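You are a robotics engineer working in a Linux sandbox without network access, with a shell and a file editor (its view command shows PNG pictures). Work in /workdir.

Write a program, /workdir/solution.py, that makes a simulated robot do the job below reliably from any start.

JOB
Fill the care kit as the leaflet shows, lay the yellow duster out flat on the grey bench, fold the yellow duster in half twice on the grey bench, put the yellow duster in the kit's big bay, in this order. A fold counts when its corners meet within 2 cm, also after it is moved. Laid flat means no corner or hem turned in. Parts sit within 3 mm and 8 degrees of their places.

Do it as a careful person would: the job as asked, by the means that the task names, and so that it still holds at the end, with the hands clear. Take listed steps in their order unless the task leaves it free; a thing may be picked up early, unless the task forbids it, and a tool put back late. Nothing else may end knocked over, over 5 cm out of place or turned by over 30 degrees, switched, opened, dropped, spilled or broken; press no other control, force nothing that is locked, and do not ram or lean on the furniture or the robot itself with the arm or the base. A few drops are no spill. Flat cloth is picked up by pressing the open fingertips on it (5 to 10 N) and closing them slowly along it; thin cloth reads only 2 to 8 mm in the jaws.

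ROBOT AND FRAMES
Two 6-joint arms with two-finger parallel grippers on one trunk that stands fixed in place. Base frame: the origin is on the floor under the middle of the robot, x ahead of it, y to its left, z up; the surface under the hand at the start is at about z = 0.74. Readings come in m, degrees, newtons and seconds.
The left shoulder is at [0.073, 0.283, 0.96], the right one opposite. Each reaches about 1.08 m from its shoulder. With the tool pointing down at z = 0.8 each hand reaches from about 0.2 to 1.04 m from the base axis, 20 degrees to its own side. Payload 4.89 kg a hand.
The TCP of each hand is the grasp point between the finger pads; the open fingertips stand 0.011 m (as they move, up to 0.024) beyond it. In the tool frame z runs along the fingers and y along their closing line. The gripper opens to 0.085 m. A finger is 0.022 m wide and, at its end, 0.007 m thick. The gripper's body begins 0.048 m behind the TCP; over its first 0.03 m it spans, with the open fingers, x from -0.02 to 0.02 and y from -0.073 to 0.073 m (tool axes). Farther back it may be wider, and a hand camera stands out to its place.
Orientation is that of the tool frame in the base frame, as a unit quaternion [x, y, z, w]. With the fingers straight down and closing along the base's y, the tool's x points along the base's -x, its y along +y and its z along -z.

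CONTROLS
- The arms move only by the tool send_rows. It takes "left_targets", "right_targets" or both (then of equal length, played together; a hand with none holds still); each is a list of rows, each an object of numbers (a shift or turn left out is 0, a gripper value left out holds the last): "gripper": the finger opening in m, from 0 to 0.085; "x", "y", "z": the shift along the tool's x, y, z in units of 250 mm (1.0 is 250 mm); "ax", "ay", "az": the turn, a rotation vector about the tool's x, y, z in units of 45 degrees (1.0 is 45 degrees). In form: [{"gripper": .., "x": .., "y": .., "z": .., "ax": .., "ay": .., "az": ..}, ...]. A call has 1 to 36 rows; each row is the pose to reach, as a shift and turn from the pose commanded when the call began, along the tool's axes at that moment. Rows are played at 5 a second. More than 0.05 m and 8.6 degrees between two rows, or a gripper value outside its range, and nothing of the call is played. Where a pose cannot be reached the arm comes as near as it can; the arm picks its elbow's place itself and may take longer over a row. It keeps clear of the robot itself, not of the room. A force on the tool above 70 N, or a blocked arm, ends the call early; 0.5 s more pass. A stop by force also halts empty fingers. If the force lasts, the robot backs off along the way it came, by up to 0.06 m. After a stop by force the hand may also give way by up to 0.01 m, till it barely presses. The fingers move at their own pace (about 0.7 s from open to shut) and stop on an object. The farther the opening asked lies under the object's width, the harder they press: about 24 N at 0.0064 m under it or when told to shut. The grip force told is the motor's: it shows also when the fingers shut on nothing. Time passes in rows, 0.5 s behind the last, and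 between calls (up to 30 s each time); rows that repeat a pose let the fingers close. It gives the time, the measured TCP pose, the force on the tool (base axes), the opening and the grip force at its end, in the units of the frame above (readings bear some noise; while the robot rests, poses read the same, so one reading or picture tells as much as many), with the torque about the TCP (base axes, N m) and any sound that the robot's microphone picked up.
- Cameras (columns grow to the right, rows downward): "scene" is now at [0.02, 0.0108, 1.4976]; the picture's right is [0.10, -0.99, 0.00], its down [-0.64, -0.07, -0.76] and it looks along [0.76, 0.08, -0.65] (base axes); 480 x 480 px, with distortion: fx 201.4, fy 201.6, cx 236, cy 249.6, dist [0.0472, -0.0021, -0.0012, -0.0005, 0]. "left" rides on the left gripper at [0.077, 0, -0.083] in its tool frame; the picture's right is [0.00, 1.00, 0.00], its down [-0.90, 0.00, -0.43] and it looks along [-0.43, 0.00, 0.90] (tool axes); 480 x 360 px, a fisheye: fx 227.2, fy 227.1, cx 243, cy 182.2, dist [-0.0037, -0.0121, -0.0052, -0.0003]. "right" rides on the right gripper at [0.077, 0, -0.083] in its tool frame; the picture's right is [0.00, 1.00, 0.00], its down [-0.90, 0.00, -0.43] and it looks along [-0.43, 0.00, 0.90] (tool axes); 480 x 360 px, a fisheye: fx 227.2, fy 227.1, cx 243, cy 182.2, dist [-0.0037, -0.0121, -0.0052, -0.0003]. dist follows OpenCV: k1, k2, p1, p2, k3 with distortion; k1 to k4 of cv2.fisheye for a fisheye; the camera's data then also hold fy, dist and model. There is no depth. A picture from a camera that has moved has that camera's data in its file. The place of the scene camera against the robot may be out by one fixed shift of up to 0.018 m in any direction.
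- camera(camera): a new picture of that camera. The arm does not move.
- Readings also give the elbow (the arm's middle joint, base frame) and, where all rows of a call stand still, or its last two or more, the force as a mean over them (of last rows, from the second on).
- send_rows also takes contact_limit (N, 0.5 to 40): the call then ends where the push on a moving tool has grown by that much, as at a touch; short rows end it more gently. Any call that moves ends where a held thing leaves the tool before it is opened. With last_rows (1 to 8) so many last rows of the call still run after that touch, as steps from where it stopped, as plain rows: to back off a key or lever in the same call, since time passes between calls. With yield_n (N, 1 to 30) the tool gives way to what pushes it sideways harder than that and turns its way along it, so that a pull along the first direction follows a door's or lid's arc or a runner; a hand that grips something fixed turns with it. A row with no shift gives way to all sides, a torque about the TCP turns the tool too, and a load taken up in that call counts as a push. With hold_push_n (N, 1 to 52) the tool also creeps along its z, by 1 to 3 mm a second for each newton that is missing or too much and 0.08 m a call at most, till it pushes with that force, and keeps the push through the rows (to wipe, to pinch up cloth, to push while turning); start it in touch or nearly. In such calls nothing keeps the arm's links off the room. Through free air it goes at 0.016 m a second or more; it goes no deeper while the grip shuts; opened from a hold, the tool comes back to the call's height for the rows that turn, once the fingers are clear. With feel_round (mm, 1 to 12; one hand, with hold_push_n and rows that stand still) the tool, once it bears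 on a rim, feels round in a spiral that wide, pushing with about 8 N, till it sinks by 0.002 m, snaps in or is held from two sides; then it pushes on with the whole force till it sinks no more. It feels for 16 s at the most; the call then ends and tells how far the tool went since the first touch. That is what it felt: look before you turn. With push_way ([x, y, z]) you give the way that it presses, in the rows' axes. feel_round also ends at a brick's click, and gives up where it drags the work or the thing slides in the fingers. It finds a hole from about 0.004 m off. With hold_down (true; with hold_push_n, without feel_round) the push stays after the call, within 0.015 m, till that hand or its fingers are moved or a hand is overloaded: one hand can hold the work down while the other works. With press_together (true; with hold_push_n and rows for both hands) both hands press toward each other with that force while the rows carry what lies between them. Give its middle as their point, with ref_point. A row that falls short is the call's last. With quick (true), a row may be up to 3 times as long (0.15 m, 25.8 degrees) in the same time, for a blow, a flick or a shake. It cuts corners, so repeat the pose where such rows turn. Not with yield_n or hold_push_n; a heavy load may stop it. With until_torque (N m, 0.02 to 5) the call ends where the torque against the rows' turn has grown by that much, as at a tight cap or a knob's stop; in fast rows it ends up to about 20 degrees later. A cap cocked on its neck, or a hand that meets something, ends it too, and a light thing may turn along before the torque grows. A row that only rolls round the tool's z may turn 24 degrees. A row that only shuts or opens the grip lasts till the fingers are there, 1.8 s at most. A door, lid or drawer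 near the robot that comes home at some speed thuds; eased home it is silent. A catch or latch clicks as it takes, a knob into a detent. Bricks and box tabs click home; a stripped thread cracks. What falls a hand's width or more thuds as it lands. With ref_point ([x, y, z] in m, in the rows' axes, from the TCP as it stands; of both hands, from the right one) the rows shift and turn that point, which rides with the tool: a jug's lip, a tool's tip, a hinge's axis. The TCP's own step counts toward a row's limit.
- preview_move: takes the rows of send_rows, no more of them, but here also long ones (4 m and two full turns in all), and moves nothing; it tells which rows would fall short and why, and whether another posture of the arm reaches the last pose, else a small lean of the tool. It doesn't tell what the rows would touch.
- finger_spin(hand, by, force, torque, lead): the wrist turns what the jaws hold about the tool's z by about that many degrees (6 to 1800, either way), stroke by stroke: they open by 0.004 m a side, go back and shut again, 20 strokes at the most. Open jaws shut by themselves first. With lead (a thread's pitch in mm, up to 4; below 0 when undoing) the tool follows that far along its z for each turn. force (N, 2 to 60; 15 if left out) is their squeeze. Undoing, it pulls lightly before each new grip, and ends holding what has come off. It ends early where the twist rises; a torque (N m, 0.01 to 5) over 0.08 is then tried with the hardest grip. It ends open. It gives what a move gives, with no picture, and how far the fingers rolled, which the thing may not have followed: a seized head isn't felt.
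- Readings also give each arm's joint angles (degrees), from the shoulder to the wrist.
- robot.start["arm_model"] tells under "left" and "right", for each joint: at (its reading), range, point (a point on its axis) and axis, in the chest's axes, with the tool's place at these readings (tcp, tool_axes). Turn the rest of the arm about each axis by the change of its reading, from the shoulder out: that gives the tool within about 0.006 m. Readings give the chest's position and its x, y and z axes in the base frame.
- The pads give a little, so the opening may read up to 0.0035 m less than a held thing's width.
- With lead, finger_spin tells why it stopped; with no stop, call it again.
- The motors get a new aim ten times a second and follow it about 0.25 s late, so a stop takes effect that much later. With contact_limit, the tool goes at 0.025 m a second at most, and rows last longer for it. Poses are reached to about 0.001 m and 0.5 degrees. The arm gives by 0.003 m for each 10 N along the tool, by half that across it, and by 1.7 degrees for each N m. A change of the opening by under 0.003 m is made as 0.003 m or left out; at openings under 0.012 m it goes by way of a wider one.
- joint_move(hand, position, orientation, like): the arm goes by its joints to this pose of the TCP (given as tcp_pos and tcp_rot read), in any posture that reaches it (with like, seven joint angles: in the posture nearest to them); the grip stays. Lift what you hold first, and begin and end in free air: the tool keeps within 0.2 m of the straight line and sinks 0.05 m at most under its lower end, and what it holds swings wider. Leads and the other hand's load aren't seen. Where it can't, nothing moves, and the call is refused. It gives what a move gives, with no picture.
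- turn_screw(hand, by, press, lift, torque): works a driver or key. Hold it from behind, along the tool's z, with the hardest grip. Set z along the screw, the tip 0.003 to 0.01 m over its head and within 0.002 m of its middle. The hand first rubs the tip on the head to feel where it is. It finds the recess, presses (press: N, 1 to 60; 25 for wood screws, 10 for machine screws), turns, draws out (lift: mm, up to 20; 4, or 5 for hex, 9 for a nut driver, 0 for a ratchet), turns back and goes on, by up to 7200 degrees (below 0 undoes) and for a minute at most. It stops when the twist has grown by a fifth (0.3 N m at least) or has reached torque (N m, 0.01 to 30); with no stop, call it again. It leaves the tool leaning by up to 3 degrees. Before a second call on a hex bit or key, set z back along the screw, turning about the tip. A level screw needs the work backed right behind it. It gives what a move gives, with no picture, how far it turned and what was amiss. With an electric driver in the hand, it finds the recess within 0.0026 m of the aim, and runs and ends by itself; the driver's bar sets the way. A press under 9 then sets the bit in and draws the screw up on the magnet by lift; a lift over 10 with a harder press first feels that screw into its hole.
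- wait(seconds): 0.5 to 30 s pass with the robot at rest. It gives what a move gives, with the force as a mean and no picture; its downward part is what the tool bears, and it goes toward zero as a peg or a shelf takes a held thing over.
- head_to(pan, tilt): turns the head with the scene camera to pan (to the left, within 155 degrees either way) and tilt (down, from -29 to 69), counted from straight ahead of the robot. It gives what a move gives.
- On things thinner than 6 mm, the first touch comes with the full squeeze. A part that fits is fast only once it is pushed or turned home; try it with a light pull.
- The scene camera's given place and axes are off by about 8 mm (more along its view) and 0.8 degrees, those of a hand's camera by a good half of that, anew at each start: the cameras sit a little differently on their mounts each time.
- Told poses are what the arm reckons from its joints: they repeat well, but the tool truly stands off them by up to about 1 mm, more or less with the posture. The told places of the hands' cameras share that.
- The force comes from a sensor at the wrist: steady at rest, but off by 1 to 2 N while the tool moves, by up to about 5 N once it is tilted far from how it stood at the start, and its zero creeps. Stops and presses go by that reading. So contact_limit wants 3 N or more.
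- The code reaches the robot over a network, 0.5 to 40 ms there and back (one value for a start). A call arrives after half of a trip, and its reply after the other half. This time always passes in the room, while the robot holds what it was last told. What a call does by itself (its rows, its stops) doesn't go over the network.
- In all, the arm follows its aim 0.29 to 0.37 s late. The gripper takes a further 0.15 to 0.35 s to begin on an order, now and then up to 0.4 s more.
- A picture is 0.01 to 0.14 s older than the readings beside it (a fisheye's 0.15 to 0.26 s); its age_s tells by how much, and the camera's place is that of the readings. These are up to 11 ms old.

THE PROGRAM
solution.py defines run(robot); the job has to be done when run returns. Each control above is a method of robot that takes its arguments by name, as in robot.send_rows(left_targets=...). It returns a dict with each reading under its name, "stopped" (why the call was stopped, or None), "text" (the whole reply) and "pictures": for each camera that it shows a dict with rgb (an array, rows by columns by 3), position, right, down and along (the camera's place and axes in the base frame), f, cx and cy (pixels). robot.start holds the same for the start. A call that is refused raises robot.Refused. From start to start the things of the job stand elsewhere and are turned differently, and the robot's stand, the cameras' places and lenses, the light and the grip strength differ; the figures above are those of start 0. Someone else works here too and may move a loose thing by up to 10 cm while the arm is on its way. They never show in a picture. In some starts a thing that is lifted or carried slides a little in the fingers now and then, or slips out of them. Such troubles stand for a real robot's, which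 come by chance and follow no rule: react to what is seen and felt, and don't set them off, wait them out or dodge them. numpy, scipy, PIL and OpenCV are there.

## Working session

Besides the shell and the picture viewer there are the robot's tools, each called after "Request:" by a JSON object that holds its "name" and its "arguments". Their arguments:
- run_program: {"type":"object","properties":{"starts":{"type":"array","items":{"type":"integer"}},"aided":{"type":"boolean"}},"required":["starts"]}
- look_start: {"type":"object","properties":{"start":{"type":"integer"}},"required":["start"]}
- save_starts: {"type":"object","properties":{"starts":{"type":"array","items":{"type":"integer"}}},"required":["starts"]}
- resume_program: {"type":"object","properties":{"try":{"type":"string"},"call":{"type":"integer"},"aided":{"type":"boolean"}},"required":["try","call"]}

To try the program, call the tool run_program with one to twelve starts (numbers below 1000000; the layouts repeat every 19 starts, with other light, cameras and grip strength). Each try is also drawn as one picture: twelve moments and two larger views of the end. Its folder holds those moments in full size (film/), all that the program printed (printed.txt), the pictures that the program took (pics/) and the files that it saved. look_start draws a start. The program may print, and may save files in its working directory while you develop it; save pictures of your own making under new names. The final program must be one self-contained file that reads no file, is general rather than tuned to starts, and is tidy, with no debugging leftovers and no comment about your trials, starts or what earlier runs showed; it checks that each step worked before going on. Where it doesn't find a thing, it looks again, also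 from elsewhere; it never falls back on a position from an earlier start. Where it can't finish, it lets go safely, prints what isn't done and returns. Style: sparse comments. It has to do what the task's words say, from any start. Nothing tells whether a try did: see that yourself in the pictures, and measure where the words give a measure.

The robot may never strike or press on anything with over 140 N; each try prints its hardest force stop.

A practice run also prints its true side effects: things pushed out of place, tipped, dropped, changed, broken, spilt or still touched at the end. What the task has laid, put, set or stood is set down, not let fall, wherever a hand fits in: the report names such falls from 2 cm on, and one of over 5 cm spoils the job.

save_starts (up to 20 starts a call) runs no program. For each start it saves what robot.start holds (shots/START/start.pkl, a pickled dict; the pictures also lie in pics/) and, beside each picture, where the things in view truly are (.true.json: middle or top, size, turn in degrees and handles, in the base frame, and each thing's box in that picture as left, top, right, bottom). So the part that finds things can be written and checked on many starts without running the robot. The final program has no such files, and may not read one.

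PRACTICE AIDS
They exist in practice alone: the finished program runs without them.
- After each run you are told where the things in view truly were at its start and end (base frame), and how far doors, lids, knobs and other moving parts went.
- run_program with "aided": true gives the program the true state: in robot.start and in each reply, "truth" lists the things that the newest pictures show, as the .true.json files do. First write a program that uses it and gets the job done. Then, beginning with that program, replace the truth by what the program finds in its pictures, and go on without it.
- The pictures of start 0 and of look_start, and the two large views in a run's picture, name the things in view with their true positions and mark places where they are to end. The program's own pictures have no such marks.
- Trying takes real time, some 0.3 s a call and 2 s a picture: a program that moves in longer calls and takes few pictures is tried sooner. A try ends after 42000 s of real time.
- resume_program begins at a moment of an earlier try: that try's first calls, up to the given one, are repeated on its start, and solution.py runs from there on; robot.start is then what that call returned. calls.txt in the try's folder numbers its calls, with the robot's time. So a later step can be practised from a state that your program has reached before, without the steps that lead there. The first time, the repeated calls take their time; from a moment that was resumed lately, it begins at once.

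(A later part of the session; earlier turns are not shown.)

Request:
{"name": "run_program", "arguments": {"starts": [0,2,3,5,6,7,8,10,12,15,16,17], "aided": true}}

```text
start 0: the program ran to its end; ended at 531 s after 201 calls; force stops 0; side effects: none; picture: runs/035_start0/film.png
truly, at the start (base frame, m): green wax tin middle [0.777, -0.27, 0.766], turned -60.0 degrees; red wax tin middle [0.543, -0.267, 0.763], turned 161.0 degrees; oil bottle middle [0.93, -0.247, 0.757], turned -87.0 degrees; cream filler stick middle [0.602, -0.271, 0.783], turned -89.0 degrees; orange filler stick middle [0.621, -0.216, 0.783], turned -89.0 degrees; brown filler stick middle [0.704, -0.144, 0.783], turned -89.0 degrees; black filler stick middle [0.696, -0.206, 0.783], turned -89.0 degrees; round wax brush middle [0.75, -0.182, 0.788], turned -178.0 degrees; yellow duster middle [0.71, 0.117, 0.761], its own corners [[0.76, 0.178, 0.741], [0.799, 0.079, 0.741], [0.659, 0.146, 0.762], [0.68, 0.21, 0.741]], 20% lying open; grey bench top [0.845, 0.11, 0.74], turned -90.0 degrees; kit's big bay top [0.644, 0.435, 0.746], turned -90.0 degrees; polish parts board middle [0.706, -0.206, 0.744], turned -89.0 degrees; care kit tray middle [0.705, 0.435, 0.751], turned -90.0 degrees
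truly, at the end (base frame, m): green wax tin middle [0.777, -0.27, 0.766], turned -60.0 degrees; red wax tin middle [0.543, -0.267, 0.763], turned 161.0 degrees; oil bottle middle [0.93, -0.247, 0.757], turned -87.0 degrees; cream filler stick middle [0.602, -0.271, 0.783], turned -89.0 degrees; orange filler stick middle [0.621, -0.216, 0.783], turned -89.0 degrees; brown filler stick middle [0.704, -0.144, 0.783], turned -89.0 degrees; black filler stick middle [0.696, -0.206, 0.783], turned -89.0 degrees; round wax brush middle [0.75, -0.182, 0.788], turned -178.0 degrees; yellow duster middle [0.667, 0.128, 0.743], its own corners [[0.819, -0.029, 0.741], [0.822, 0.283, 0.742], [0.525, 0.278, 0.741], [0.521, -0.016, 0.741]], 90% lying open; grey bench top [0.845, 0.11, 0.74], turned -90.0 degrees; kit's big bay top [0.644, 0.435, 0.746], turned -90.0 degrees; care kit tray middle [0.705, 0.435, 0.751], turned -90.0 degrees; polish parts board middle [0.706, -0.206, 0.744], turned -89.0 degrees

start 2: the program ran to its end; ended at 500 s after 201 calls; force stops 0; side effects: none; picture: runs/035_start2/film.png
truly, at the start (base frame, m): green wax tin middle [0.511, -0.24, 0.766], turned 22.0 degrees; red wax tin middle [0.444, -0.337, 0.764], turned 176.0 degrees; oil bottle middle [0.732, -0.236, 0.79], turned -5.0 degrees; cream filler stick middle [0.514, -0.383, 0.783], turned -76.0 degrees; orange filler stick middle [0.52, -0.326, 0.783], turned -76.0 degrees; brown filler stick middle [0.586, -0.238, 0.783], turned -76.0 degrees; black filler stick middle [0.591, -0.3, 0.783], turned -76.0 degrees; round wax brush middle [0.699, -0.319, 0.788], turned 16.0 degrees; yellow duster middle [0.604, -0.014, 0.762], its own corners [[0.658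, 0.052, 0.741], [0.701, -0.037, 0.741], [0.585, 0.015, 0.797], [0.57, 0.09, 0.741]], 20% lying open; grey bench top [0.745, 0.01, 0.74], turned -90.0 degrees; kit's big bay top [0.544, 0.335, 0.746], turned -90.0 degrees; polish parts board middle [0.601, -0.298, 0.744], turned -76.0 degrees; care kit tray middle [0.605, 0.335, 0.751], turned -90.0 degrees; care kit leaflet middle [0.915, 0.045, 0.873], turned -95.0 degrees
truly, at the end (base frame, m): green wax tin middle [0.511, -0.24, 0.766], turned 22.0 degrees; red wax tin middle [0.444, -0.337, 0.764], turned 176.0 degrees; oil bottle middle [0.732, -0.236, 0.79], turned -5.0 degrees; cream filler stick middle [0.514, -0.383, 0.783], turned -76.0 degrees; orange filler stick middle [0.52, -0.326, 0.783], turned -76.0 degrees; brown filler stick middle [0.586, -0.238, 0.783], turned -76.0 degrees; black filler stick middle [0.591, -0.3, 0.783], turned -76.0 degrees; round wax brush middle [0.699, -0.319, 0.788], turned 16.0 degrees; yellow duster middle [0.569, 0.03, 0.743], its own corners [[0.427, -0.117, 0.741], [0.722, -0.126, 0.741], [0.722, 0.186, 0.743], [0.428, 0.176, 0.741]], 89% lying open; grey bench top [0.745, 0.01, 0.74], turned -90.0 degrees; kit's big bay top [0.544, 0.335, 0.746], turned -90.0 degrees; polish parts board middle [0.601, -0.298, 0.744], turned -76.0 degrees; care kit tray middle [0.605, 0.335, 0.751], turned -90.0 degrees
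solution.py:1722: RuntimeWarning: invalid value encountered in arccos
  def ang(R): return 'yaw %.0f lean %.0f'%(heading(R[:,1])-90,np.degrees(np.arccos(-R[2,2])))

start 3: the program ran to its end; ended at 481 s after 191 calls; force stops 0; side effects: none; picture: runs/035_start3/film.png
truly, at the start (base frame, m): green wax tin middle [0.834, -0.33, 0.766], turned -40.0 degrees; red wax tin middle [0.572, -0.193, 0.766], turned -76.0 degrees; oil bottle middle [0.775, -0.183, 0.79], turned -177.0 degrees; cream filler stick middle [0.596, -0.336, 0.783], turned -87.0 degrees; orange filler stick middle [0.613, -0.281, 0.783], turned -87.0 degrees; brown filler stick middle [0.695, -0.207, 0.783], turned -87.0 degrees; black filler stick middle [0.688, -0.269, 0.783], turned -87.0 degrees; round wax brush middle [0.564, -0.253, 0.788], turned -86.0 degrees; yellow duster middle [0.713, 0.032, 0.763], its own corners [[0.772, 0.046, 0.741], [0.784, -0.042, 0.744], [0.682, 0.081, 0.781], [0.681, 0.134, 0.744]], 19% lying open; grey bench top [0.845, 0.06, 0.74], turned -90.0 degrees; kit's big bay top [0.644, 0.385, 0.746], turned -90.0 degrees; care kit tray middle [0.705, 0.385, 0.751], turned -90.0 degrees; polish parts board middle [0.698, -0.268, 0.744], turned -87.0 degrees
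truly, at the end (base frame, m): green wax tin middle [0.834, -0.33, 0.766], turned -40.0 degrees; red wax tin middle [0.572, -0.193, 0.766], turned -76.0 degrees; oil bottle middle [0.775, -0.183, 0.79], turned -177.0 degrees; cream filler stick middle [0.596, -0.336, 0.783], turned -87.0 degrees; orange filler stick middle [0.613, -0.281, 0.783], turned -87.0 degrees; brown filler stick middle [0.695, -0.207, 0.783], turned -87.0 degrees; black filler stick middle [0.688, -0.269, 0.783], turned -87.0 degrees; round wax brush middle [0.564, -0.253, 0.788], turned -86.0 degrees; yellow duster middle [0.79, 0.101, 0.752], its own corners [[0.705, 0.066, 0.741], [0.795, -0.086, 0.755], [0.766, 0.027, 0.741], [0.781, 0.246, 0.741]], 24% lying open; grey bench top [0.845, 0.06, 0.74], turned -90.0 degrees; kit's big bay top [0.644, 0.385, 0.746], turned -90.0 degrees; care kit tray middle [0.705, 0.385, 0.751], turned -90.0 degrees; polish parts board middle [0.698, -0.268, 0.744], turned -87.0 degrees; care kit leaflet middle [1.055, 0.171, 0.873], turned -93.0 degrees

start 5: the program ran to its end; ended at 500 s after 196 calls; force stops 0; side effects: none; picture: runs/035_start5/film.png
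truly, at the start (base frame, m): green wax tin middle [0.552, -0.305, 0.766], turned -106.0 degrees; red wax tin middle [0.419, -0.189, 0.766], turned 151.0 degrees; oil bottle middle [0.587, -0.181, 0.79], turned 21.0 degrees; cream filler stick middle [0.447, -0.321, 0.783], turned -81.0 degrees; orange filler stick middle [0.459, -0.265, 0.783], turned -81.0 degrees; brown filler stick middle [0.532, -0.183, 0.783], turned -81.0 degrees; black filler stick middle [0.531, -0.245, 0.783], turned -81.0 degrees; round wax brush middle [0.71, -0.241, 0.78], turned -5.0 degrees; yellow duster middle [0.524, 0.035, 0.764], its own corners [[0.578, 0.054, 0.741], [0.593, -0.029, 0.741], [0.506, 0.065, 0.807], [0.545, 0.136, 0.741]], 20% lying open; grey bench top [0.695, 0.06, 0.74], turned -90.0 degrees; kit's big bay top [0.494, 0.385, 0.746], turned -90.0 degrees; polish parts board middle [0.541, -0.244, 0.744], turned -81.0 degrees; care kit tray middle [0.555, 0.385, 0.751], turned -90.0 degrees; care kit leaflet middle [0.842, 0.028, 0.873], turned -84.0 degrees
truly, at the end (base frame, m): green wax tin middle [0.552, -0.305, 0.766], turned -106.0 degrees; red wax tin middle [0.419, -0.189, 0.766], turned 151.0 degrees; oil bottle middle [0.587, -0.181, 0.79], turned 21.0 degrees; cream filler stick middle [0.447, -0.321, 0.783], turned -81.0 degrees; orange filler stick middle [0.459, -0.265, 0.783], turned -81.0 degrees; brown filler stick middle [0.532, -0.183, 0.783], turned -81.0 degrees; black filler stick middle [0.531, -0.245, 0.783], turned -81.0 degrees; round wax brush middle [0.71, -0.241, 0.78], turned -5.0 degrees; yellow duster middle [0.544, 0.083, 0.743], its own corners [[0.682, -0.06, 0.741], [0.688, 0.226, 0.741], [0.394, 0.241, 0.741], [0.391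, -0.073, 0.741]], 92% lying open; grey bench top [0.695, 0.06, 0.74], turned -90.0 degrees; kit's big bay top [0.494, 0.385, 0.746], turned -90.0 degrees; care kit tray middle [0.555, 0.385, 0.751], turned -90.0 degrees; care kit leaflet middle [0.842, 0.028, 0.873], turned -84.0 degrees; polish parts board middle [0.541, -0.244, 0.744], turned -81.0 degrees

start 6: the program ran to its end; ended at 547 s after 202 calls; force stops 0; side effects: none; picture: runs/035_start6/film.png
truly, at the start (base frame, m): green wax tin middle [0.892, -0.367, 0.763], turned -48.0 degrees; red wax tin middle [0.668, -0.29, 0.766], turned -83.0 degrees; oil bottle middle [0.802, -0.334, 0.79], turned -70.0 degrees; cream filler stick middle [0.617, -0.42, 0.783], turned -97.0 degrees; orange filler stick middle [0.643, -0.369, 0.783], turned -97.0 degrees; brown filler stick middle [0.736, -0.309, 0.783], turned -97.0 degrees; black filler stick middle [0.719, -0.37, 0.783], turned -97.0 degrees; round wax brush middle [0.81, -0.434, 0.788], turned -83.0 degrees; yellow duster middle [0.729, -0.072, 0.761], its own corners [[0.77, -0.007, 0.741], [0.832, -0.082, 0.743], [0.684, -0.051, 0.79], [0.663, 0.025, 0.741]], 21% lying open; grey bench top [0.895, -0.04, 0.74], turned -90.0 degrees; kit's big bay top [0.694, 0.285, 0.746], turned -90.0 degrees; polish parts board middle [0.729, -0.371, 0.744], turned -97.0 degrees; care kit tray middle [0.755, 0.285, 0.751], turned -90.0 degrees
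truly, at the end (base frame, m): green wax tin middle [0.892, -0.367, 0.763], turned -48.0 degrees; red wax tin middle [0.668, -0.29, 0.766], turned -83.0 degrees; oil bottle middle [0.802, -0.334, 0.79], turned -70.0 degrees; cream filler stick middle [0.617, -0.42, 0.783], turned -97.0 degrees; orange filler stick middle [0.643, -0.369, 0.783], turned -97.0 degrees; brown filler stick middle [0.736, -0.309, 0.783], turned -97.0 degrees; black filler stick middle [0.719, -0.37, 0.783], turned -97.0 degrees; yellow duster middle [0.788, -0.004, 0.747], its own corners [[0.603, -0.086, 0.741], [0.876, -0.15, 0.742], [0.887, 0.137, 0.742], [0.742, -0.04, 0.742]], 55% lying open; grey bench top [0.895, -0.04, 0.74], turned -90.0 degrees; kit's big bay top [0.694, 0.285, 0.746], turned -90.0 degrees; care kit tray middle [0.755, 0.285, 0.751], turned -90.0 degrees; care kit leaflet middle [1.071, -0.017, 0.873], turned -96.0 degrees; polish parts board middle [0.729, -0.371, 0.744], turned -97.0 degrees

start 7: the program ran to its end; ended at 529 s after 201 calls; force stops 0; side effects: none; picture: runs/035_start7/film.png
truly, at the start (base frame, m): green wax tin middle [0.569, -0.404, 0.766], turned 20.0 degrees; red wax tin middle [0.388, -0.284, 0.766], turned -99.0 degrees; oil bottle middle [0.499, -0.431, 0.79], turned 47.0 degrees; cream filler stick middle [0.414, -0.422, 0.783], turned -88.0 degrees; orange filler stick middle [0.432, -0.368, 0.783], turned -88.0 degrees; brown filler stick middle [0.515, -0.295, 0.783], turned -88.0 degrees; black filler stick middle [0.507, -0.357, 0.783], turned -88.0 degrees; round wax brush middle [0.703, -0.298, 0.78], turned 75.0 degrees; yellow duster middle [0.47, -0.079, 0.758], its own corners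 [[0.526, -0.046, 0.741], [0.581, -0.102, 0.741], [0.399, -0.061, 0.741], [0.449, 0.02, 0.741]], 23% lying open; grey bench top [0.695, -0.04, 0.74], turned -90.0 degrees; kit's big bay top [0.494, 0.285, 0.746], turned -90.0 degrees; polish parts board middle [0.517, -0.357, 0.744], turned -88.0 degrees; care kit tray middle [0.555, 0.285, 0.751], turned -90.0 degrees; care kit leaflet middle [0.85, 0.002, 0.873], turned -88.0 degrees
truly, at the end (base frame, m): green wax tin middle [0.569, -0.404, 0.766], turned 20.0 degrees; red wax tin middle [0.388, -0.284, 0.766], turned -99.0 degrees; oil bottle middle [0.499, -0.431, 0.79], turned 47.0 degrees; cream filler stick middle [0.414, -0.422, 0.783], turned -88.0 degrees; orange filler stick middle [0.432, -0.368, 0.783], turned -88.0 degrees; brown filler stick middle [0.515, -0.295, 0.783], turned -88.0 degrees; black filler stick middle [0.507, -0.357, 0.783], turned -88.0 degrees; round wax brush middle [0.703, -0.298, 0.78], turned 75.0 degrees; yellow duster middle [0.545, -0.027, 0.743], its own corners [[0.67, 0.132, 0.741], [0.688, -0.157, 0.741], [0.4, -0.188, 0.741], [0.391, 0.126, 0.745]], 87% lying open; grey bench top [0.695, -0.04, 0.74], turned -90.0 degrees; kit's big bay top [0.494, 0.285, 0.746], turned -90.0 degrees; care kit tray middle [0.555, 0.285, 0.751], turned -90.0 degrees; care kit leaflet middle [0.85, 0.002, 0.873], turned -88.0 degrees; polish parts board middle [0.517, -0.357, 0.744], turned -88.0 degrees

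start 8: the program ran to its end; ended at 514 s after 201 calls; force stops 0; side effects: none; picture: runs/035_start8/film.png
truly, at the start (base frame, m): green wax tin middle [0.798, -0.36, 0.766], turned 40.0 degrees; red wax tin middle [0.526, -0.306, 0.766], turned -83.0 degrees; oil bottle middle [0.595, -0.259, 0.79], turned -162.0 degrees; cream filler stick middle [0.571, -0.386, 0.783], turned -88.0 degrees; orange filler stick middle [0.588, -0.331, 0.783], turned -88.0 degrees; brown filler stick middle [0.671, -0.258, 0.783], turned -88.0 degrees; black filler stick middle [0.663, -0.32, 0.783], turned -88.0 degrees; round wax brush middle [0.492, -0.362, 0.78], turned 65.0 degrees; yellow duster middle [0.574, 0.037, 0.761], its own corners [[0.627, 0.062, 0.741], [0.672, -0.006, 0.741], [0.542, 0.08, 0.784], [0.516, 0.113, 0.741]], 20% lying open; grey bench top [0.795, 0.01, 0.74], turned -90.0 degrees; kit's big bay top [0.594, 0.335, 0.746], turned -90.0 degrees; polish parts board middle [0.673, -0.32, 0.744], turned -88.0 degrees; care kit tray middle [0.655, 0.335, 0.751], turned -90.0 degrees
truly, at the end (base frame, m): green wax tin middle [0.798, -0.36, 0.766], turned 40.0 degrees; red wax tin middle [0.526, -0.306, 0.766], turned -83.0 degrees; oil bottle middle [0.595, -0.259, 0.79], turned -162.0 degrees; cream filler stick middle [0.571, -0.386, 0.783], turned -88.0 degrees; orange filler stick middle [0.588, -0.331, 0.783], turned -88.0 degrees; brown filler stick middle [0.671, -0.258, 0.783], turned -88.0 degrees; black filler stick middle [0.663, -0.32, 0.783], turned -88.0 degrees; round wax brush middle [0.492, -0.362, 0.78], turned 65.0 degrees; yellow duster middle [0.645, 0.028, 0.743], its own corners [[0.493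, 0.184, 0.741], [0.494, -0.129, 0.741], [0.773, -0.123, 0.741], [0.789, 0.176, 0.741]], 89% lying open; grey bench top [0.795, 0.01, 0.74], turned -90.0 degrees; kit's big bay top [0.594, 0.335, 0.746], turned -90.0 degrees; care kit tray middle [0.655, 0.335, 0.751], turned -90.0 degrees; care kit leaflet middle [0.943, -0.018, 0.873], turned -89.0 degrees; polish parts board middle [0.673, -0.32, 0.744], turned -88.0 degrees

start 10: the program ran to its end; ended at 558 s after 201 calls; force stops 0; side effects: none; picture: runs/035_start10/film.png
truly, at the start (base frame, m): green wax tin middle [0.633, -0.327, 0.766], turned 154.0 degrees; red wax tin middle [0.395, -0.347, 0.763], turned 18.0 degrees; oil bottle middle [0.602, -0.246, 0.79], turned -179.0 degrees; cream filler stick middle [0.456, -0.381, 0.783], turned -86.0 degrees; orange filler stick middle [0.473, -0.326, 0.783], turned -86.0 degrees; brown filler stick middle [0.552, -0.25, 0.783], turned -86.0 degrees; black filler stick middle [0.547, -0.312, 0.783], turned -86.0 degrees; round wax brush middle [0.745, -0.252, 0.753], turned -85.0 degrees; yellow duster middle [0.538, -0.036, 0.762], its own corners [[0.598, 0.028, 0.741], [0.641, -0.07, 0.745], [0.504, -0.014, 0.798], [0.517, 0.04, 0.744]], 21% lying open; grey bench top [0.695, 0.01, 0.74], turned -90.0 degrees; kit's big bay top [0.494, 0.335, 0.746], turned -90.0 degrees; polish parts board middle [0.557, -0.312, 0.744], turned -86.0 degrees; care kit tray middle [0.555, 0.335, 0.751], turned -90.0 degrees; care kit leaflet middle [0.852, 0.115, 0.873], turned -94.0 degrees
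truly, at the end (base frame, m): green wax tin middle [0.633, -0.327, 0.766], turned 154.0 degrees; red wax tin middle [0.395, -0.347, 0.763], turned 18.0 degrees; oil bottle middle [0.602, -0.246, 0.79], turned -179.0 degrees; cream filler stick middle [0.456, -0.381, 0.783], turned -86.0 degrees; orange filler stick middle [0.473, -0.326, 0.783], turned -86.0 degrees; brown filler stick middle [0.552, -0.25, 0.783], turned -86.0 degrees; black filler stick middle [0.547, -0.312, 0.783], turned -86.0 degrees; round wax brush middle [0.745, -0.252, 0.753], turned -85.0 degrees; yellow duster middle [0.545, 0.031, 0.743], its own corners [[0.682, 0.184, 0.741], [0.69, -0.111, 0.741], [0.396, -0.13, 0.741], [0.392, 0.184, 0.741]], 89% lying open; grey bench top [0.695, 0.01, 0.74], turned -90.0 degrees; kit's big bay top [0.494, 0.335, 0.746], turned -90.0 degrees; care kit tray middle [0.555, 0.335, 0.751], turned -90.0 degrees; care kit leaflet middle [0.852, 0.115, 0.873], turned -94.0 degrees; polish parts board middle [0.557, -0.312, 0.744], turned -86.0 degrees
solution.py:1722: RuntimeWarning: invalid value encountered in arccos
  def ang(R): return 'yaw %.0f lean %.0f'%(heading(R[:,1])-90,np.degrees(np.arccos(-R[2,2])))

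start 12: the program ran to its end; ended at 499 s after 196 calls; force stops 0; side effects: none; picture: runs/035_start12/film.png
truly, at the start (base frame, m): green wax tin middle [0.908, -0.16, 0.766], turned 33.0 degrees; red wax tin middle [0.697, -0.173, 0.766], turned 14.0 degrees; oil bottle middle [0.554, -0.174, 0.757], turned -93.0 degrees; cream filler stick middle [0.66, -0.286, 0.783], turned -92.0 degrees; orange filler stick middle [0.682, -0.233, 0.783], turned -92.0 degrees; brown filler stick middle [0.77, -0.166, 0.783], turned -92.0 degrees; black filler stick middle [0.758, -0.228, 0.783], turned -92.0 degrees; round wax brush middle [0.82, -0.233, 0.788], turned -114.0 degrees; yellow duster middle [0.669, 0.15, 0.76], its own corners [[0.712, 0.197, 0.741], [0.767, 0.139, 0.741], [0.623, 0.169, 0.782], [0.61, 0.225, 0.741]], 20% lying open; grey bench top [0.895, 0.11, 0.74], turned -90.0 degrees; kit's big bay top [0.694, 0.435, 0.746], turned -90.0 degrees; polish parts board middle [0.768, -0.228, 0.744], turned -92.0 degrees; care kit tray middle [0.755, 0.435, 0.751], turned -90.0 degrees
truly, at the end (base frame, m): green wax tin middle [0.908, -0.16, 0.766], turned 33.0 degrees; red wax tin middle [0.697, -0.173, 0.766], turned 14.0 degrees; oil bottle middle [0.554, -0.174, 0.757], turned -93.0 degrees; cream filler stick middle [0.66, -0.286, 0.783], turned -92.0 degrees; orange filler stick middle [0.682, -0.233, 0.783], turned -92.0 degrees; brown filler stick middle [0.77, -0.166, 0.783], turned -92.0 degrees; black filler stick middle [0.758, -0.228, 0.783], turned -92.0 degrees; round wax brush middle [0.82, -0.233, 0.788], turned -114.0 degrees; yellow duster middle [0.719, 0.129, 0.743], its own corners [[0.592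, 0.267, 0.741], [0.599, -0.023, 0.742], [0.869, -0.03, 0.745], [0.873, 0.281, 0.741]], 87% lying open; grey bench top [0.895, 0.11, 0.74], turned -90.0 degrees; kit's big bay top [0.694, 0.435, 0.746], turned -90.0 degrees; care kit tray middle [0.755, 0.435, 0.751], turned -90.0 degrees; polish parts board middle [0.768, -0.228, 0.744], turned -92.0 degrees

start 15: the program ran to its end; ended at 502 s after 201 calls; force stops 0; side effects: none; picture: runs/035_start15/film.png
truly, at the start (base frame, m): green wax tin middle [0.665, -0.286, 0.766], turned 21.0 degrees; red wax tin middle [0.477, -0.132, 0.766], turned -179.0 degrees; oil bottle middle [0.82, -0.216, 0.757], turned 90.0 degrees; cream filler stick middle [0.5, -0.277, 0.783], turned -90.0 degrees; orange filler stick middle [0.52, -0.223, 0.783], turned -90.0 degrees; brown filler stick middle [0.605, -0.153, 0.783], turned -90.0 degrees; black filler stick middle [0.595, -0.215, 0.783], turned -90.0 degrees; round wax brush middle [0.745, -0.151, 0.788], turned -141.0 degrees; yellow duster middle [0.579, 0.161, 0.761], its own corners [[0.636, 0.185, 0.741], [0.66, 0.102, 0.741], [0.574, 0.181, 0.803], [0.603, 0.251, 0.741]], 20% lying open; grey bench top [0.745, 0.11, 0.74], turned -90.0 degrees; kit's big bay top [0.544, 0.435, 0.746], turned -90.0 degrees; polish parts board middle [0.605, -0.215, 0.744], turned -90.0 degrees; care kit tray middle [0.605, 0.435, 0.751], turned -90.0 degrees; care kit leaflet middle [0.932, 0.093, 0.873], turned -82.0 degrees
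truly, at the end (base frame, m): green wax tin middle [0.665, -0.286, 0.766], turned 21.0 degrees; red wax tin middle [0.477, -0.132, 0.766], turned -179.0 degrees; oil bottle middle [0.82, -0.216, 0.757], turned 90.0 degrees; cream filler stick middle [0.5, -0.277, 0.783], turned -90.0 degrees; orange filler stick middle [0.52, -0.223, 0.783], turned -90.0 degrees; brown filler stick middle [0.605, -0.153, 0.783], turned -90.0 degrees; black filler stick middle [0.595, -0.215, 0.783], turned -90.0 degrees; round wax brush middle [0.745, -0.151, 0.788], turned -141.0 degrees; yellow duster middle [0.593, 0.13, 0.743], its own corners [[0.724, -0.014, 0.741], [0.443, -0.022, 0.742], [0.443, 0.287, 0.741], [0.738, 0.275, 0.741]], 89% lying open; grey bench top [0.745, 0.11, 0.74], turned -90.0 degrees; kit's big bay top [0.544, 0.435, 0.746], turned -90.0 degrees; care kit tray middle [0.605, 0.435, 0.751], turned -90.0 degrees; care kit leaflet middle [0.932, 0.093, 0.873], turned -82.0 degrees; polish parts board middle [0.605, -0.215, 0.744], turned -90.0 degrees
solution.py:1722: RuntimeWarning: invalid value encountered in arccos
  def ang(R): return 'yaw %.0f lean %.0f'%(heading(R[:,1])-90,np.degrees(np.arccos(-R[2,2])))

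start 16: the program ran to its end; ended at 122 s after 81 calls; force stops 0; side effects: none; picture: runs/035_start16/film.png
truly, at the start (base frame, m): green wax tin middle [0.596, -0.483, 0.766], turned -116.0 degrees; red wax tin middle [0.458, -0.332, 0.766], turned 123.0 degrees; oil bottle middle [0.714, -0.4, 0.79], turned 72.0 degrees; cream filler stick middle [0.484, -0.467, 0.783], turned -94.0 degrees; orange filler stick middle [0.508, -0.415, 0.783], turned -94.0 degrees; brown filler stick middle [0.598, -0.351, 0.783], turned -94.0 degrees; black filler stick middle [0.583, -0.412, 0.783], turned -94.0 degrees; round wax brush middle [0.789, -0.343, 0.753], turned -94.0 degrees; yellow duster middle [0.611, -0.104, 0.762], its own corners [[0.687, -0.066, 0.741], [0.695, -0.168, 0.749], [0.573, -0.056, 0.77], [0.602, -0.027, 0.741]], 19% lying open; grey bench top [0.745, -0.09, 0.74], turned -90.0 degrees; kit's big bay top [0.544, 0.235, 0.746], turned -90.0 degrees; polish parts board middle [0.593, -0.413, 0.744], turned -94.0 degrees; care kit tray middle [0.605, 0.235, 0.751], turned -90.0 degrees; care kit leaflet middle [0.926, -0.045, 0.873], turned -87.0 degrees
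truly, at the end (base frame, m): green wax tin middle [0.596, -0.483, 0.766], turned -116.0 degrees; red wax tin middle [0.458, -0.332, 0.766], turned 123.0 degrees; oil bottle middle [0.714, -0.4, 0.79], turned 72.0 degrees; cream filler stick middle [0.484, -0.467, 0.783], turned -94.0 degrees; orange filler stick middle [0.508, -0.415, 0.783], turned -94.0 degrees; brown filler stick middle [0.598, -0.351, 0.783], turned -94.0 degrees; black filler stick middle [0.583, -0.412, 0.783], turned -94.0 degrees; round wax brush middle [0.789, -0.343, 0.753], turned -94.0 degrees; yellow duster middle [0.611, -0.104, 0.762], its own corners [[0.687, -0.066, 0.741], [0.695, -0.168, 0.749], [0.573, -0.056, 0.77], [0.602, -0.027, 0.741]], 19% lying open; grey bench top [0.745, -0.09, 0.74], turned -90.0 degrees; kit's big bay top [0.544, 0.235, 0.746], turned -90.0 degrees; care kit tray middle [0.605, 0.235, 0.751], turned -90.0 degrees; polish parts board middle [0.593, -0.413, 0.744], turned -94.0 degrees; care kit leaflet middle [0.926, -0.045, 0.873], turned -87.0 degrees

start 17: the program ran to its end; ended at 333 s after 125 calls; force stops 0; side effects: duster is still touched; picture: runs/035_start17/film.png
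truly, at the start (base frame, m): green wax tin middle [0.797, -0.485, 0.766], turned 16.0 degrees; red wax tin middle [0.58, -0.349, 0.766], turned -93.0 degrees; oil bottle middle [0.785, -0.404, 0.79], turned 163.0 degrees; cream filler stick middle [0.57, -0.473, 0.783], turned -93.0 degrees; orange filler stick middle [0.592, -0.42, 0.783], turned -93.0 degrees; brown filler stick middle [0.68, -0.354, 0.783], turned -93.0 degrees; black filler stick middle [0.668, -0.416, 0.783], turned -93.0 degrees; round wax brush middle [0.76, -0.347, 0.788], turned 74.0 degrees; yellow duster middle [0.687, -0.069, 0.76], its own corners [[0.755, -0.033, 0.754], [0.763, -0.142, 0.741], [0.654, -0.023, 0.784], [0.698, 0.043, 0.741]], 21% lying open; grey bench top [0.845, -0.09, 0.74], turned -90.0 degrees; kit's big bay top [0.644, 0.235, 0.746], turned -90.0 degrees; polish parts board middle [0.678, -0.416, 0.744], turned -93.0 degrees; care kit tray middle [0.705, 0.235, 0.751], turned -90.0 degrees
truly, at the end (base frame, m): green wax tin middle [0.797, -0.485, 0.766], turned 16.0 degrees; red wax tin middle [0.58, -0.349, 0.766], turned -93.0 degrees; oil bottle middle [0.785, -0.404, 0.79], turned 163.0 degrees; cream filler stick middle [0.57, -0.473, 0.783], turned -93.0 degrees; orange filler stick middle [0.592, -0.42, 0.783], turned -93.0 degrees; brown filler stick middle [0.68, -0.354, 0.783], turned -93.0 degrees; black filler stick middle [0.668, -0.416, 0.783], turned -93.0 degrees; round wax brush middle [0.76, -0.347, 0.788], turned 74.0 degrees; yellow duster middle [0.622, -0.044, 0.859], its own corners [[0.629, -0.141, 0.938], [0.615, 0.022, 0.916], [0.584, 0.01, 0.743], [0.659, -0.109, 0.743]], 12% lying open; grey bench top [0.845, -0.09, 0.74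], turned -90.0 degrees; kit's big bay top [0.644, 0.235, 0.746], turned -90.0 degrees; care kit tray middle [0.705, 0.235, 0.751], turned -90.0 degrees; polish parts board middle [0.678, -0.416, 0.744], turned -93.0 degrees; care kit leaflet middle [1.0, -0.134, 0.873], turned -82.0 degrees
solution.py:1722: RuntimeWarning: invalid value encountered in arccos
  def ang(R): return 'yaw %.0f lean %.0f'%(heading(R[:,1])-90,np.degrees(np.arccos(-R[2,2])))
```

```bash
cd /workdir; for s in 0 2 3; do echo "== $s"; grep -v "^     \|release\|pinch\|front" runs/035_start$s/log.txt | cut -c1-200 | head -32; done; echo; tail -12 runs/035_start16/log.txt | cut -c1-200; tail -14 runs/035_start17/log.txt | cut -c1-250
```

```text
== 0
[24 49s 71r] LOOK spread area 0.17 open 0.2 whole 1 sides [210.5, 182.3, 8.5, 172.1] flaw [28.5, 30.4] true [106.4, 156.6, 70.6, 86.2, 108.0, 177.0] top 0.81
[24 49s 71r] DRAG away False apart 0.120 [-180, 0] ['yaw -97 lean 0', 'yaw 83 lean 0']
   [30] send_rows: stop stopped in row 1 (right hand): the force on the tool changed[[0.8052, 0.2057, 1.0953], [0.7979, 0.0484, 1.0946]]
[39 82s 244r] LOOK spread area 0.42 open 0.43 whole 0 sides [200.8, 160.0, 204.6, 294.7] flaw [19.1, 27.2] true [168.3, 178.2, 113.1, 268.8, 241.1, 270.9] top 0.786
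[39 82s 244r] DRAG away True apart 0.236 [-180, 0] ['yaw -4 lean 0', 'yaw -184 lean 0']
   [45] send_rows: stop stopped in row 1 (left hand): the force on the tool changed [[0.5656, 0.2668, 1.1313], [0.5626, -0.0058, 1.1306]]
[54 122s 379r] LOOK spread area 0.69 open 0.68 whole 0 sides [319.8, 326.8, 296.7, 143.9] flaw [23.5, 25.4] true [305.5, 303.9, 130.1, 271.5, 358.6, 334.8] top 0.782
[54 122s 379r] DRAG away True apart 0.258 [-180, 0] ['yaw -16 lean 0', 'yaw -196 lean 0']
   [60] send_rows: stop stopped in row 1 (right hand): the force on the tool changed[[0.5618, 0.2666, 1.1307], [0.5646, -0.0073, 1.1313]]
[69 162s 500r] LOOK spread area 0.84 open 0.82 whole 1 sides [315.6, 249.3, 297.8, 294.2] flaw [8.8, 8.8] true [306.9, 249.3, 314.1, 218.2, 390.2, 386.4] top 0.765
[69 162s 500r] DRAG away False apart 0.283 [-180, 0] ['yaw -88 lean 0', 'yaw -268 lean 0']
   [75] send_rows: stop stopped in row 1 (right hand): the force on the tool changed[[0.8022, 0.2775, 1.0968], [0.8004, -0.0191, 1.0962]]
[84 199s 612r] LOOK spread area 0.92 open 0.9 whole 1 sides [309.3, 290.1, 316.6, 284.8] flaw [14.9, 5.6] true [316.0, 298.0, 287.1, 303.0, 429.4, 421.6] top 0.766
[84 199s 612r] DRAG away True apart 0.287 [0, 0] ['yaw 90 lean 0', 'yaw 90 lean 0']
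   [90] send_rows: stop stopped in row 1 (right hand): the force on the tool changed[[0.5637, 0.2767, 1.1314], [0.562, -0.0174, 1.1311]]
[99 246s 730r] LOOK spread area 0.92 open 0.9 whole 1 sides [318.0, 291.5, 309.7, 284.0] flaw [12.4, 6.8] true [295.1, 295.3, 315.0, 287.1, 421.0, 422.2] top 0.769
[99 246s 731r] DRAG away False apart 0.286 [-180, 0] ['yaw -90 lean 0', 'yaw 90 lean 0']
   [105] send_rows: stop stopped in row 1 (right hand): the force on the tool changed[[0.8026, 0.2751, 1.0963], [0.7988, -0.0185, 1.0955]]
[114 282s 830r] LOOK spread area 0.93 open 0.9 whole 1 sides [315.3, 286.8, 317.1, 287.0] flaw [8.1, 7.1] true [310.0, 295.0, 300.0, 293.1, 425.1, 422.2] top 0.767
[114 282s 830r] DRAG away True apart 0.281 [0, 0] ['yaw -270 lean 0', 'yaw -270 lean 0']
   [120] send_rows: stop stopped in row 1 (left hand): the force on the tool changed [[0.5632, 0.2752, 1.1321], [0.563, -0.0137, 1.1309]]
[129 328s 974r] LOOK spread area 0.93 open 0.91 whole 1 sides [317.9, 292.0, 310.8, 285.9] flaw [13.8, 6.4] true [292.0, 297.4, 314.0, 298.1, 427.2, 422.1] top 0.765
[129 328s 974r] DRAG away False apart 0.284 [-180, 0] ['yaw -90 lean 0', 'yaw 90 lean 0']
   [135] send_rows: stop stopped in row 1 (right hand): the force on the tool changed[[0.8031, 0.2772, 1.0964], [0.7996, -0.0174, 1.0959]]
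[144 364s 1106r] LOOK spread area 0.92 open 0.89 whole 1 sides [309.0, 288.7, 320.2, 284.5] flaw [14.9, 6.1] true [312.0, 298.0, 302.9, 256.1, 427.8, 398.2] top 0.765
[144 364s 1106r] DRAG away True apart 0.284 [0, 0] ['yaw 90 lean 0', 'yaw 90 lean 0']
   [150] send_rows: stop stopped in row 1 (left hand): the force on the tool changed [[0.5644, 0.2746, 1.132], [0.5645, -0.014, 1.1314]]
[159 415s 1257r] LOOK spread area 0.93 open 0.91 whole 1 sides [317.1, 289.9, 315.7, 286.9] flaw [10.0, 12.3] true [300.4, 295.2, 315.0, 279.0, 418.6, 422.9] top 0.769
[159 415s 1257r] DRAG away False apart 0.286 [-180, 0] ['yaw -90 lean 0', 'yaw 90 lean 0']
   [165] send_rows: stop stopped in row 1 (left hand): the force on the tool changed [[0.802, 0.2757, 1.0967], [0.7988, -0.0193, 1.095]]
[174 452s 1350r] LOOK spread area 0.93 open 0.89 whole 1 sides [313.2, 287.6, 320.5, 287.8] flaw [12.7, 6.4] true [312.0, 297.0, 294.0, 297.3, 425.1, 423.6] top 0.766
[174 452s 1350r] DRAG away True apart 0.283 [0, 0] ['yaw 89 lean 0', 'yaw 89 lean 0']
== 2
[24 49s 65r] LOOK spread area 0.18 open 0.2 whole 1 sides [164.7, 185.8, 171.1, 48.9] flaw [18.9, 16.2] true [98.8, 138.9, 94.8, 95.9, 99.2, 182.5] top 0.798
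[24 49s 65r] DRAG away True apart 0.131 [-180, 0] ['yaw -90 lean 0', 'yaw -270 lean 0']
   [30] send_rows: stop stopped in row 3 (right hand): the force on the tool changed[[0.4664, 0.1672, 1.1331], [0.466, -0.1083, 1.132]]
[39 84s 210r] LOOK spread area 0.76 open 0.75 whole 1 sides [267.1, 250.0, 271.6, 316.1] flaw [9.2, 10.7] true [216.2, 254.4, 195.0, 309.8, 328.2, 365.8] top 0.765
[39 84s 210r] DRAG away False apart 0.279 [-180, 0] ['yaw -167 lean nan', 'yaw 13 lean nan']
   [45] send_rows: stop stopped in row 1 (left hand): the force on the tool changed [[0.7047, 0.1746, 1.0958], [0.7067, -0.1153, 1.0952]]
[54 123s 314r] LOOK spread area 0.99 open 0.97 whole 0 sides [312.1, 314.4, 313.3, 310.1] flaw [12.8, 17.9] true [306.9, 312.9, 288.2, 300.9, 438.0, 416.4] top 0.755
[54 123s 315r] DRAG away True apart 0.283 [0, 0] ['yaw 86 lean 0', 'yaw 86 lean 0']
   [60] send_rows: stop stopped in row 1 (left hand): the force on the tool changed [[0.4655, 0.1746, 1.1318], [0.4663, -0.1186, 1.1333]]
[69 169s 427r] LOOK spread area 0.95 open 0.94 whole 1 sides [318.8, 314.4, 311.1, 277.2] flaw [23.5, 8.0] true [308.1, 293.1, 297.3, 314.1, 425.7, 431.4] top 0.768
[69 169s 428r] DRAG away False apart 0.283 [-180, 0] ['yaw -91 lean 0', 'yaw 89 lean 0']
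   [75] send_rows: stop stopped in row 1 (right hand): the force on the tool changed[[0.7055, 0.1745, 1.0969], [0.7048, -0.1158, 1.0975]]
[84 206s 530r] LOOK spread area 0.93 open 0.9 whole 1 sides [314.2, 284.8, 318.5, 286.3] flaw [14.3, 5.5] true [297.0, 311.0, 299.2, 294.0, 425.7, 423.6] top 0.766
[84 206s 531r] DRAG away True apart 0.281 [0, 0] ['yaw 90 lean 0', 'yaw 90 lean 0']
   [90] send_rows: stop stopped in row 1 (left hand): the force on the tool changed [[0.4669, 0.1723, 1.1338], [0.4667, -0.1159, 1.1327]]
[99 251s 648r] LOOK spread area 0.93 open 0.9 whole 1 sides [317.8, 286.5, 310.8, 288.1] flaw [14.3, 6.3] true [299.2, 292.0, 298.2, 314.0, 425.0, 425.7] top 0.766
[99 251s 648r] DRAG away False apart 0.285 [-180, 0] ['yaw -90 lean 0', 'yaw 90 lean 0']
   [105] send_rows: stop stopped in row 1 (left hand): the force on the tool changed [[0.7063, 0.1746, 1.0949], [0.7047, -0.1157, 1.097]]
[114 282s 725r] LOOK spread area 0.93 open 0.89 whole 1 sides [314.0, 287.5, 318.0, 284.7] flaw [13.2, 7.1] true [296.1, 313.0, 298.2, 294.0, 425.0, 424.3] top 0.766
[114 282s 726r] DRAG away True apart 0.284 [0, 0] ['yaw 90 lean 0', 'yaw 90 lean 0']
   [120] send_rows: stop stopped in row 1 (left hand): the force on the tool changed [[0.4665, 0.1734, 1.1325], [0.4666, -0.1154, 1.1332]]
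[129 324s 817r] LOOK spread area 0.92 open 0.89 whole 1 sides [317.4, 284.7, 312.9, 290.5] flaw [11.9, 8.5] true [295.1, 298.2, 285.1, 315.0, 418.2, 425.7] top 0.77
[129 324s 817r] DRAG away False apart 0.285 [-180, 0] ['yaw -90 lean 0', 'yaw -270 lean 0']
   [135] send_rows: stop stopped in row 1 (left hand): the force on the tool changed [[0.7055, 0.1779, 1.0956], [0.706, -0.1164, 1.096]]
[144 356s 923r] LOOK spread area 0.93 open 0.89 whole 1 sides [312.6, 287.9, 319.6, 283.6] flaw [14.6, 6.7] true [300.0, 311.0, 297.2, 294.0, 426.4, 423.6] top 0.765
[144 356s 924r] DRAG away True apart 0.282 [0, 0] ['yaw -270 lean 0', 'yaw -270 lean 0']
   [150] send_rows: stop stopped in row 1 (left hand): the force on the tool changed [[0.4647, 0.1733, 1.132], [0.4658, -0.1159, 1.1323]]
[159 398s 1055r] LOOK spread area 0.93 open 0.89 whole 1 sides [317.7, 285.0, 313.0, 290.3] flaw [11.6, 8.6] true [295.2, 296.2, 285.1, 315.0, 418.2, 424.3] top 0.77
[159 398s 1055r] DRAG away False apart 0.285 [-180, 0] ['yaw -90 lean 0', 'yaw -270 lean 0']
   [165] send_rows: stop stopped in row 1 (left hand): the force on the tool changed [[0.7042, 0.1744, 1.0971], [0.7056, -0.1149, 1.0967]]
[174 429s 1159r] LOOK spread area 0.92 open 0.89 whole 1 sides [316.2, 284.6, 318.0, 281.0] flaw [17.2, 6.5] true [299.1, 311.0, 297.1, 297.0, 426.4, 425.0] top 0.768
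[174 429s 1160r] DRAG away True apart 0.280 [0, 0] ['yaw -270 lean 0', 'yaw -270 lean 0']
== 3
[24 48s 68r] LOOK spread area 0.18 open 0.19 whole 1 sides [192.4, 188.5, 62.2, 130.6] flaw [26.8, 43.6] true [88.9, 164.0, 64.6, 126.6, 104.5, 203.9] top 0.815
[24 48s 68r] DRAG away True apart 0.116 [-180, 0] ['yaw -58 lean 0', 'yaw -238 lean 0']
   [30] send_rows: stop stopped in row 3 (right hand): the force on the tool changed[[0.563, 0.2061, 1.1318], [0.5637, -0.0469, 1.1332]]
[39 88s 302r] LOOK spread area 0.35 open 0.36 whole 0 sides [182.1, 161.4, 332.3, 163.1] flaw [24.7, 51.5] true [112.2, 288.4, 174.2, 290.3, 192.7, 337.7] top 0.784
[39 88s 302r] DRAG away True apart 0.185 [-180, 0] ['yaw -103 lean 0', 'yaw 77 lean 0']
   [45] send_rows: stop stopped in row 1 (left hand): the force on the tool changed [[0.5634, 0.1761, 1.132], [0.5631, -0.0156, 1.1315]]
[54 126s 449r] LOOK spread area 0.28 open 0.29 whole 1 sides [302.4, 161.2, 233.2, 62.1] flaw [18.8, 30.8] true [101.6, 179.6, 66.0, 237.5, 184.2, 244.6] top 0.79
[54 126s 450r] DRAG away True apart 0.200 [0, 0] ['yaw 90 lean 0', 'yaw 90 lean 0']
   [60] send_rows: stop stopped in row 1 (right hand): the force on the tool changed[[0.5612, 0.1877, 1.1297], [0.5637, -0.0296, 1.1313]]
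[69 171s 631r] LOOK spread area 0.26 open 0.28 whole 1 sides [270.8, 129.1, 232.4, 74.1] flaw [25.4, 4.7] true [136.0, 164.6, 80.7, 256.6, 191.2, 244.5] top 0.783
[69 171s 632r] DRAG away True apart 0.211 [-180, 0] ['yaw -118 lean 0', 'yaw 62 lean 0']
   [75] send_rows: stop stopped in row 1 (right hand): the force on the tool changed[[0.5631, 0.2041, 1.131], [0.5606, -0.0415, 1.1297]]
[84 205s 781r] LOOK spread area 0.19 open 0.2 whole 1 sides [290.2, 65.8, 262.9, 72.7] flaw [24.8, 19.5] true [130.9, 185.5, 88.1, 146.3, 70.4, 270.7] top 0.791
[84 205s 781r] DRAG away True apart 0.187 [0, 0] ['yaw 88 lean 0', 'yaw 88 lean 0']
   [90] send_rows: stop stopped in row 1 (left hand): the force on the tool changed [[0.5622, 0.1867, 1.1319], [0.5629, -0.0263, 1.1311]]
[99 252s 1061r] LOOK spread area 0.19 open 0.2 whole 1 sides [319.1, 54.4, 261.7, 93.5] flaw [19.5, 18.9] true [134.7, 213.0, 66.0, 149.0, 86.6, 278.3] top 0.79
[99 252s 1062r] DRAG away True apart 0.198 [-180, 0] ['yaw -90 lean 0', 'yaw -270 lean 0']
   [105] send_rows: stop stopped in row 1 (right hand): the force on the tool changed[[0.5638, 0.1914, 1.1326], [0.5611, -0.0314, 1.1308]]
[114 290s 1289r] LOOK spread area 0.24 open 0.25 whole 1 sides [315.6, 28.0, 261.7, 149.5] flaw [19.8, 15.4] true [142.4, 264.4, 158.0, 140.4, 185.9, 279.2] top 0.788
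[114 290s 1290r] DRAG away True apart 0.175 [-180, 0] ['yaw -89 lean 0', 'yaw -269 lean 0']
   [120] send_rows: stop stopped in row 1 (left hand): the force on the tool changed [[0.5636, 0.1766, 1.1309], [0.5637, -0.0158, 1.1314]]
[129 324s 1470r] LOOK spread area 0.19 open 0.2 whole 1 sides [257.5, 46.8, 312.1, 111.6] flaw [22.2, 48.3] true [104.8, 253.3, 20.0, 151.1, 157.6, 246.1] top 0.794
[129 324s 1470r] DRAG away True apart 0.159 [-180, 0] ['yaw -80 lean 0', 'yaw -260 lean 0']
   [135] send_rows: stop stopped in row 2 (left hand): the force on the tool changed [[0.566, 0.1877, 1.1331], [0.5652, -0.0292, 1.1324]]
[144 358s 1612r] LOOK spread area 0.32 open 0.32 whole 1 sides [74.5, 336.9, 406.3, 99.7] flaw [69.3, 96.6] true [97.1, 143.4, 250.1, 209.8, 108.6, 296.1] top 0.793
[144 358s 1612r] DRAG away True apart 0.185 [-180, 0] ['yaw -106 lean 0', 'yaw 74 lean 0']
   [150] send_rows: stop stopped in row 2 (left hand): the force on the tool changed [[0.5634, 0.2134, 1.1311], [0.5638, -0.0521, 1.1314]]
[159 394s 1709r] LOOK spread area 0.29 open 0.31 whole 1 sides [336.4, 216.1, 267.7, 11.4] flaw [30.8, 27.7] true [155.7, 74.4, 258.9, 248.5, 82.4, 276.9] top 0.773
[159 394s 1709r] DRAG away True apart 0.204 [-180, 0] ['yaw -89 lean 0', 'yaw -269 lean 0']
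   [165] send_rows: stop stopped in row 1 (left hand): the force on the tool changed [[0.5637, 0.1859, 1.1311], [0.5617, -0.0255, 1.1305]]
[174 432s 1842r] LOOK spread area 0.33 open 0.34 whole 0 sides [410.5, 284.9, 247.4, 26.9] flaw [36.2, 79.5] true [175.3, 106.1, 249.8, 259.7, 78.6, 324.8] top 0.773
[174 432s 1843r] DRAG away True apart 0.244 [0, 0] ['yaw 53 lean 0', 'yaw 53 lean 0']

Traceback (most recent call last):
  File "/workdir/dev/dbg.py", line 7, in run
    try: f(robot)
         ~^^^^^^^
  File "solution.py", line 1769, in run
    d=Duster(scene); d.stow(d.fold_again(d.fold(d.spread()))); say('ALL DONE')
                                                ~~~~~~~~^^
  File "solution.py", line 1717, in g
    r=f(self,*a,**k)
  File "solution.py", line 1573, in spread
    raise Trouble("it does not come to lie flat")
<run_path>.Trouble: it does not come to lie flat
    ~~~~~~~~~~~^^
  File "solution.py", line 1717, in g
    r=f(self,*a,**k)
  File "solution.py", line 1554, in let_go
    self.follow([{arm: pose(arm, at([self.front + x, self.y + arm.sign * (0.07 if arm in holding else 0.22)], z if arm in holding else 1.02),
    ~~~~~~~~~~~^^^^^^^^^^^^^^^^^^^^^^^^^^^^^^^^^^^^^^^^^^^^^^^^^^^^^^^^^^^^^^^^^^^^^^^^^^^^^^^^^^^^^^^^^^^^^^^^^^^^^^^^^^^^^^^^^^^^^^^^^^^^^^
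                            -90 * arm.sign) for arm in self.arms}])
                            ^^^^^^^^^^^^^^^^^^^^^^^^^^^^^^^^^^^^^^^
  File "solution.py", line 1516, in follow
    self.rig.move({arm: [step[arm] for step in route] for arm in route[0]}, speed, rest)
    ~~~~~~~~~~~~~^^^^^^^^^^^^^^^^^^^^^^^^^^^^^^^^^^^^^^^^^^^^^^^^^^^^^^^^^^^^^^^^^^^^^^^
  File "solution.py", line 370, in move
    raise Trouble(stopped)
<run_path>.Trouble: the left hand fell short
```

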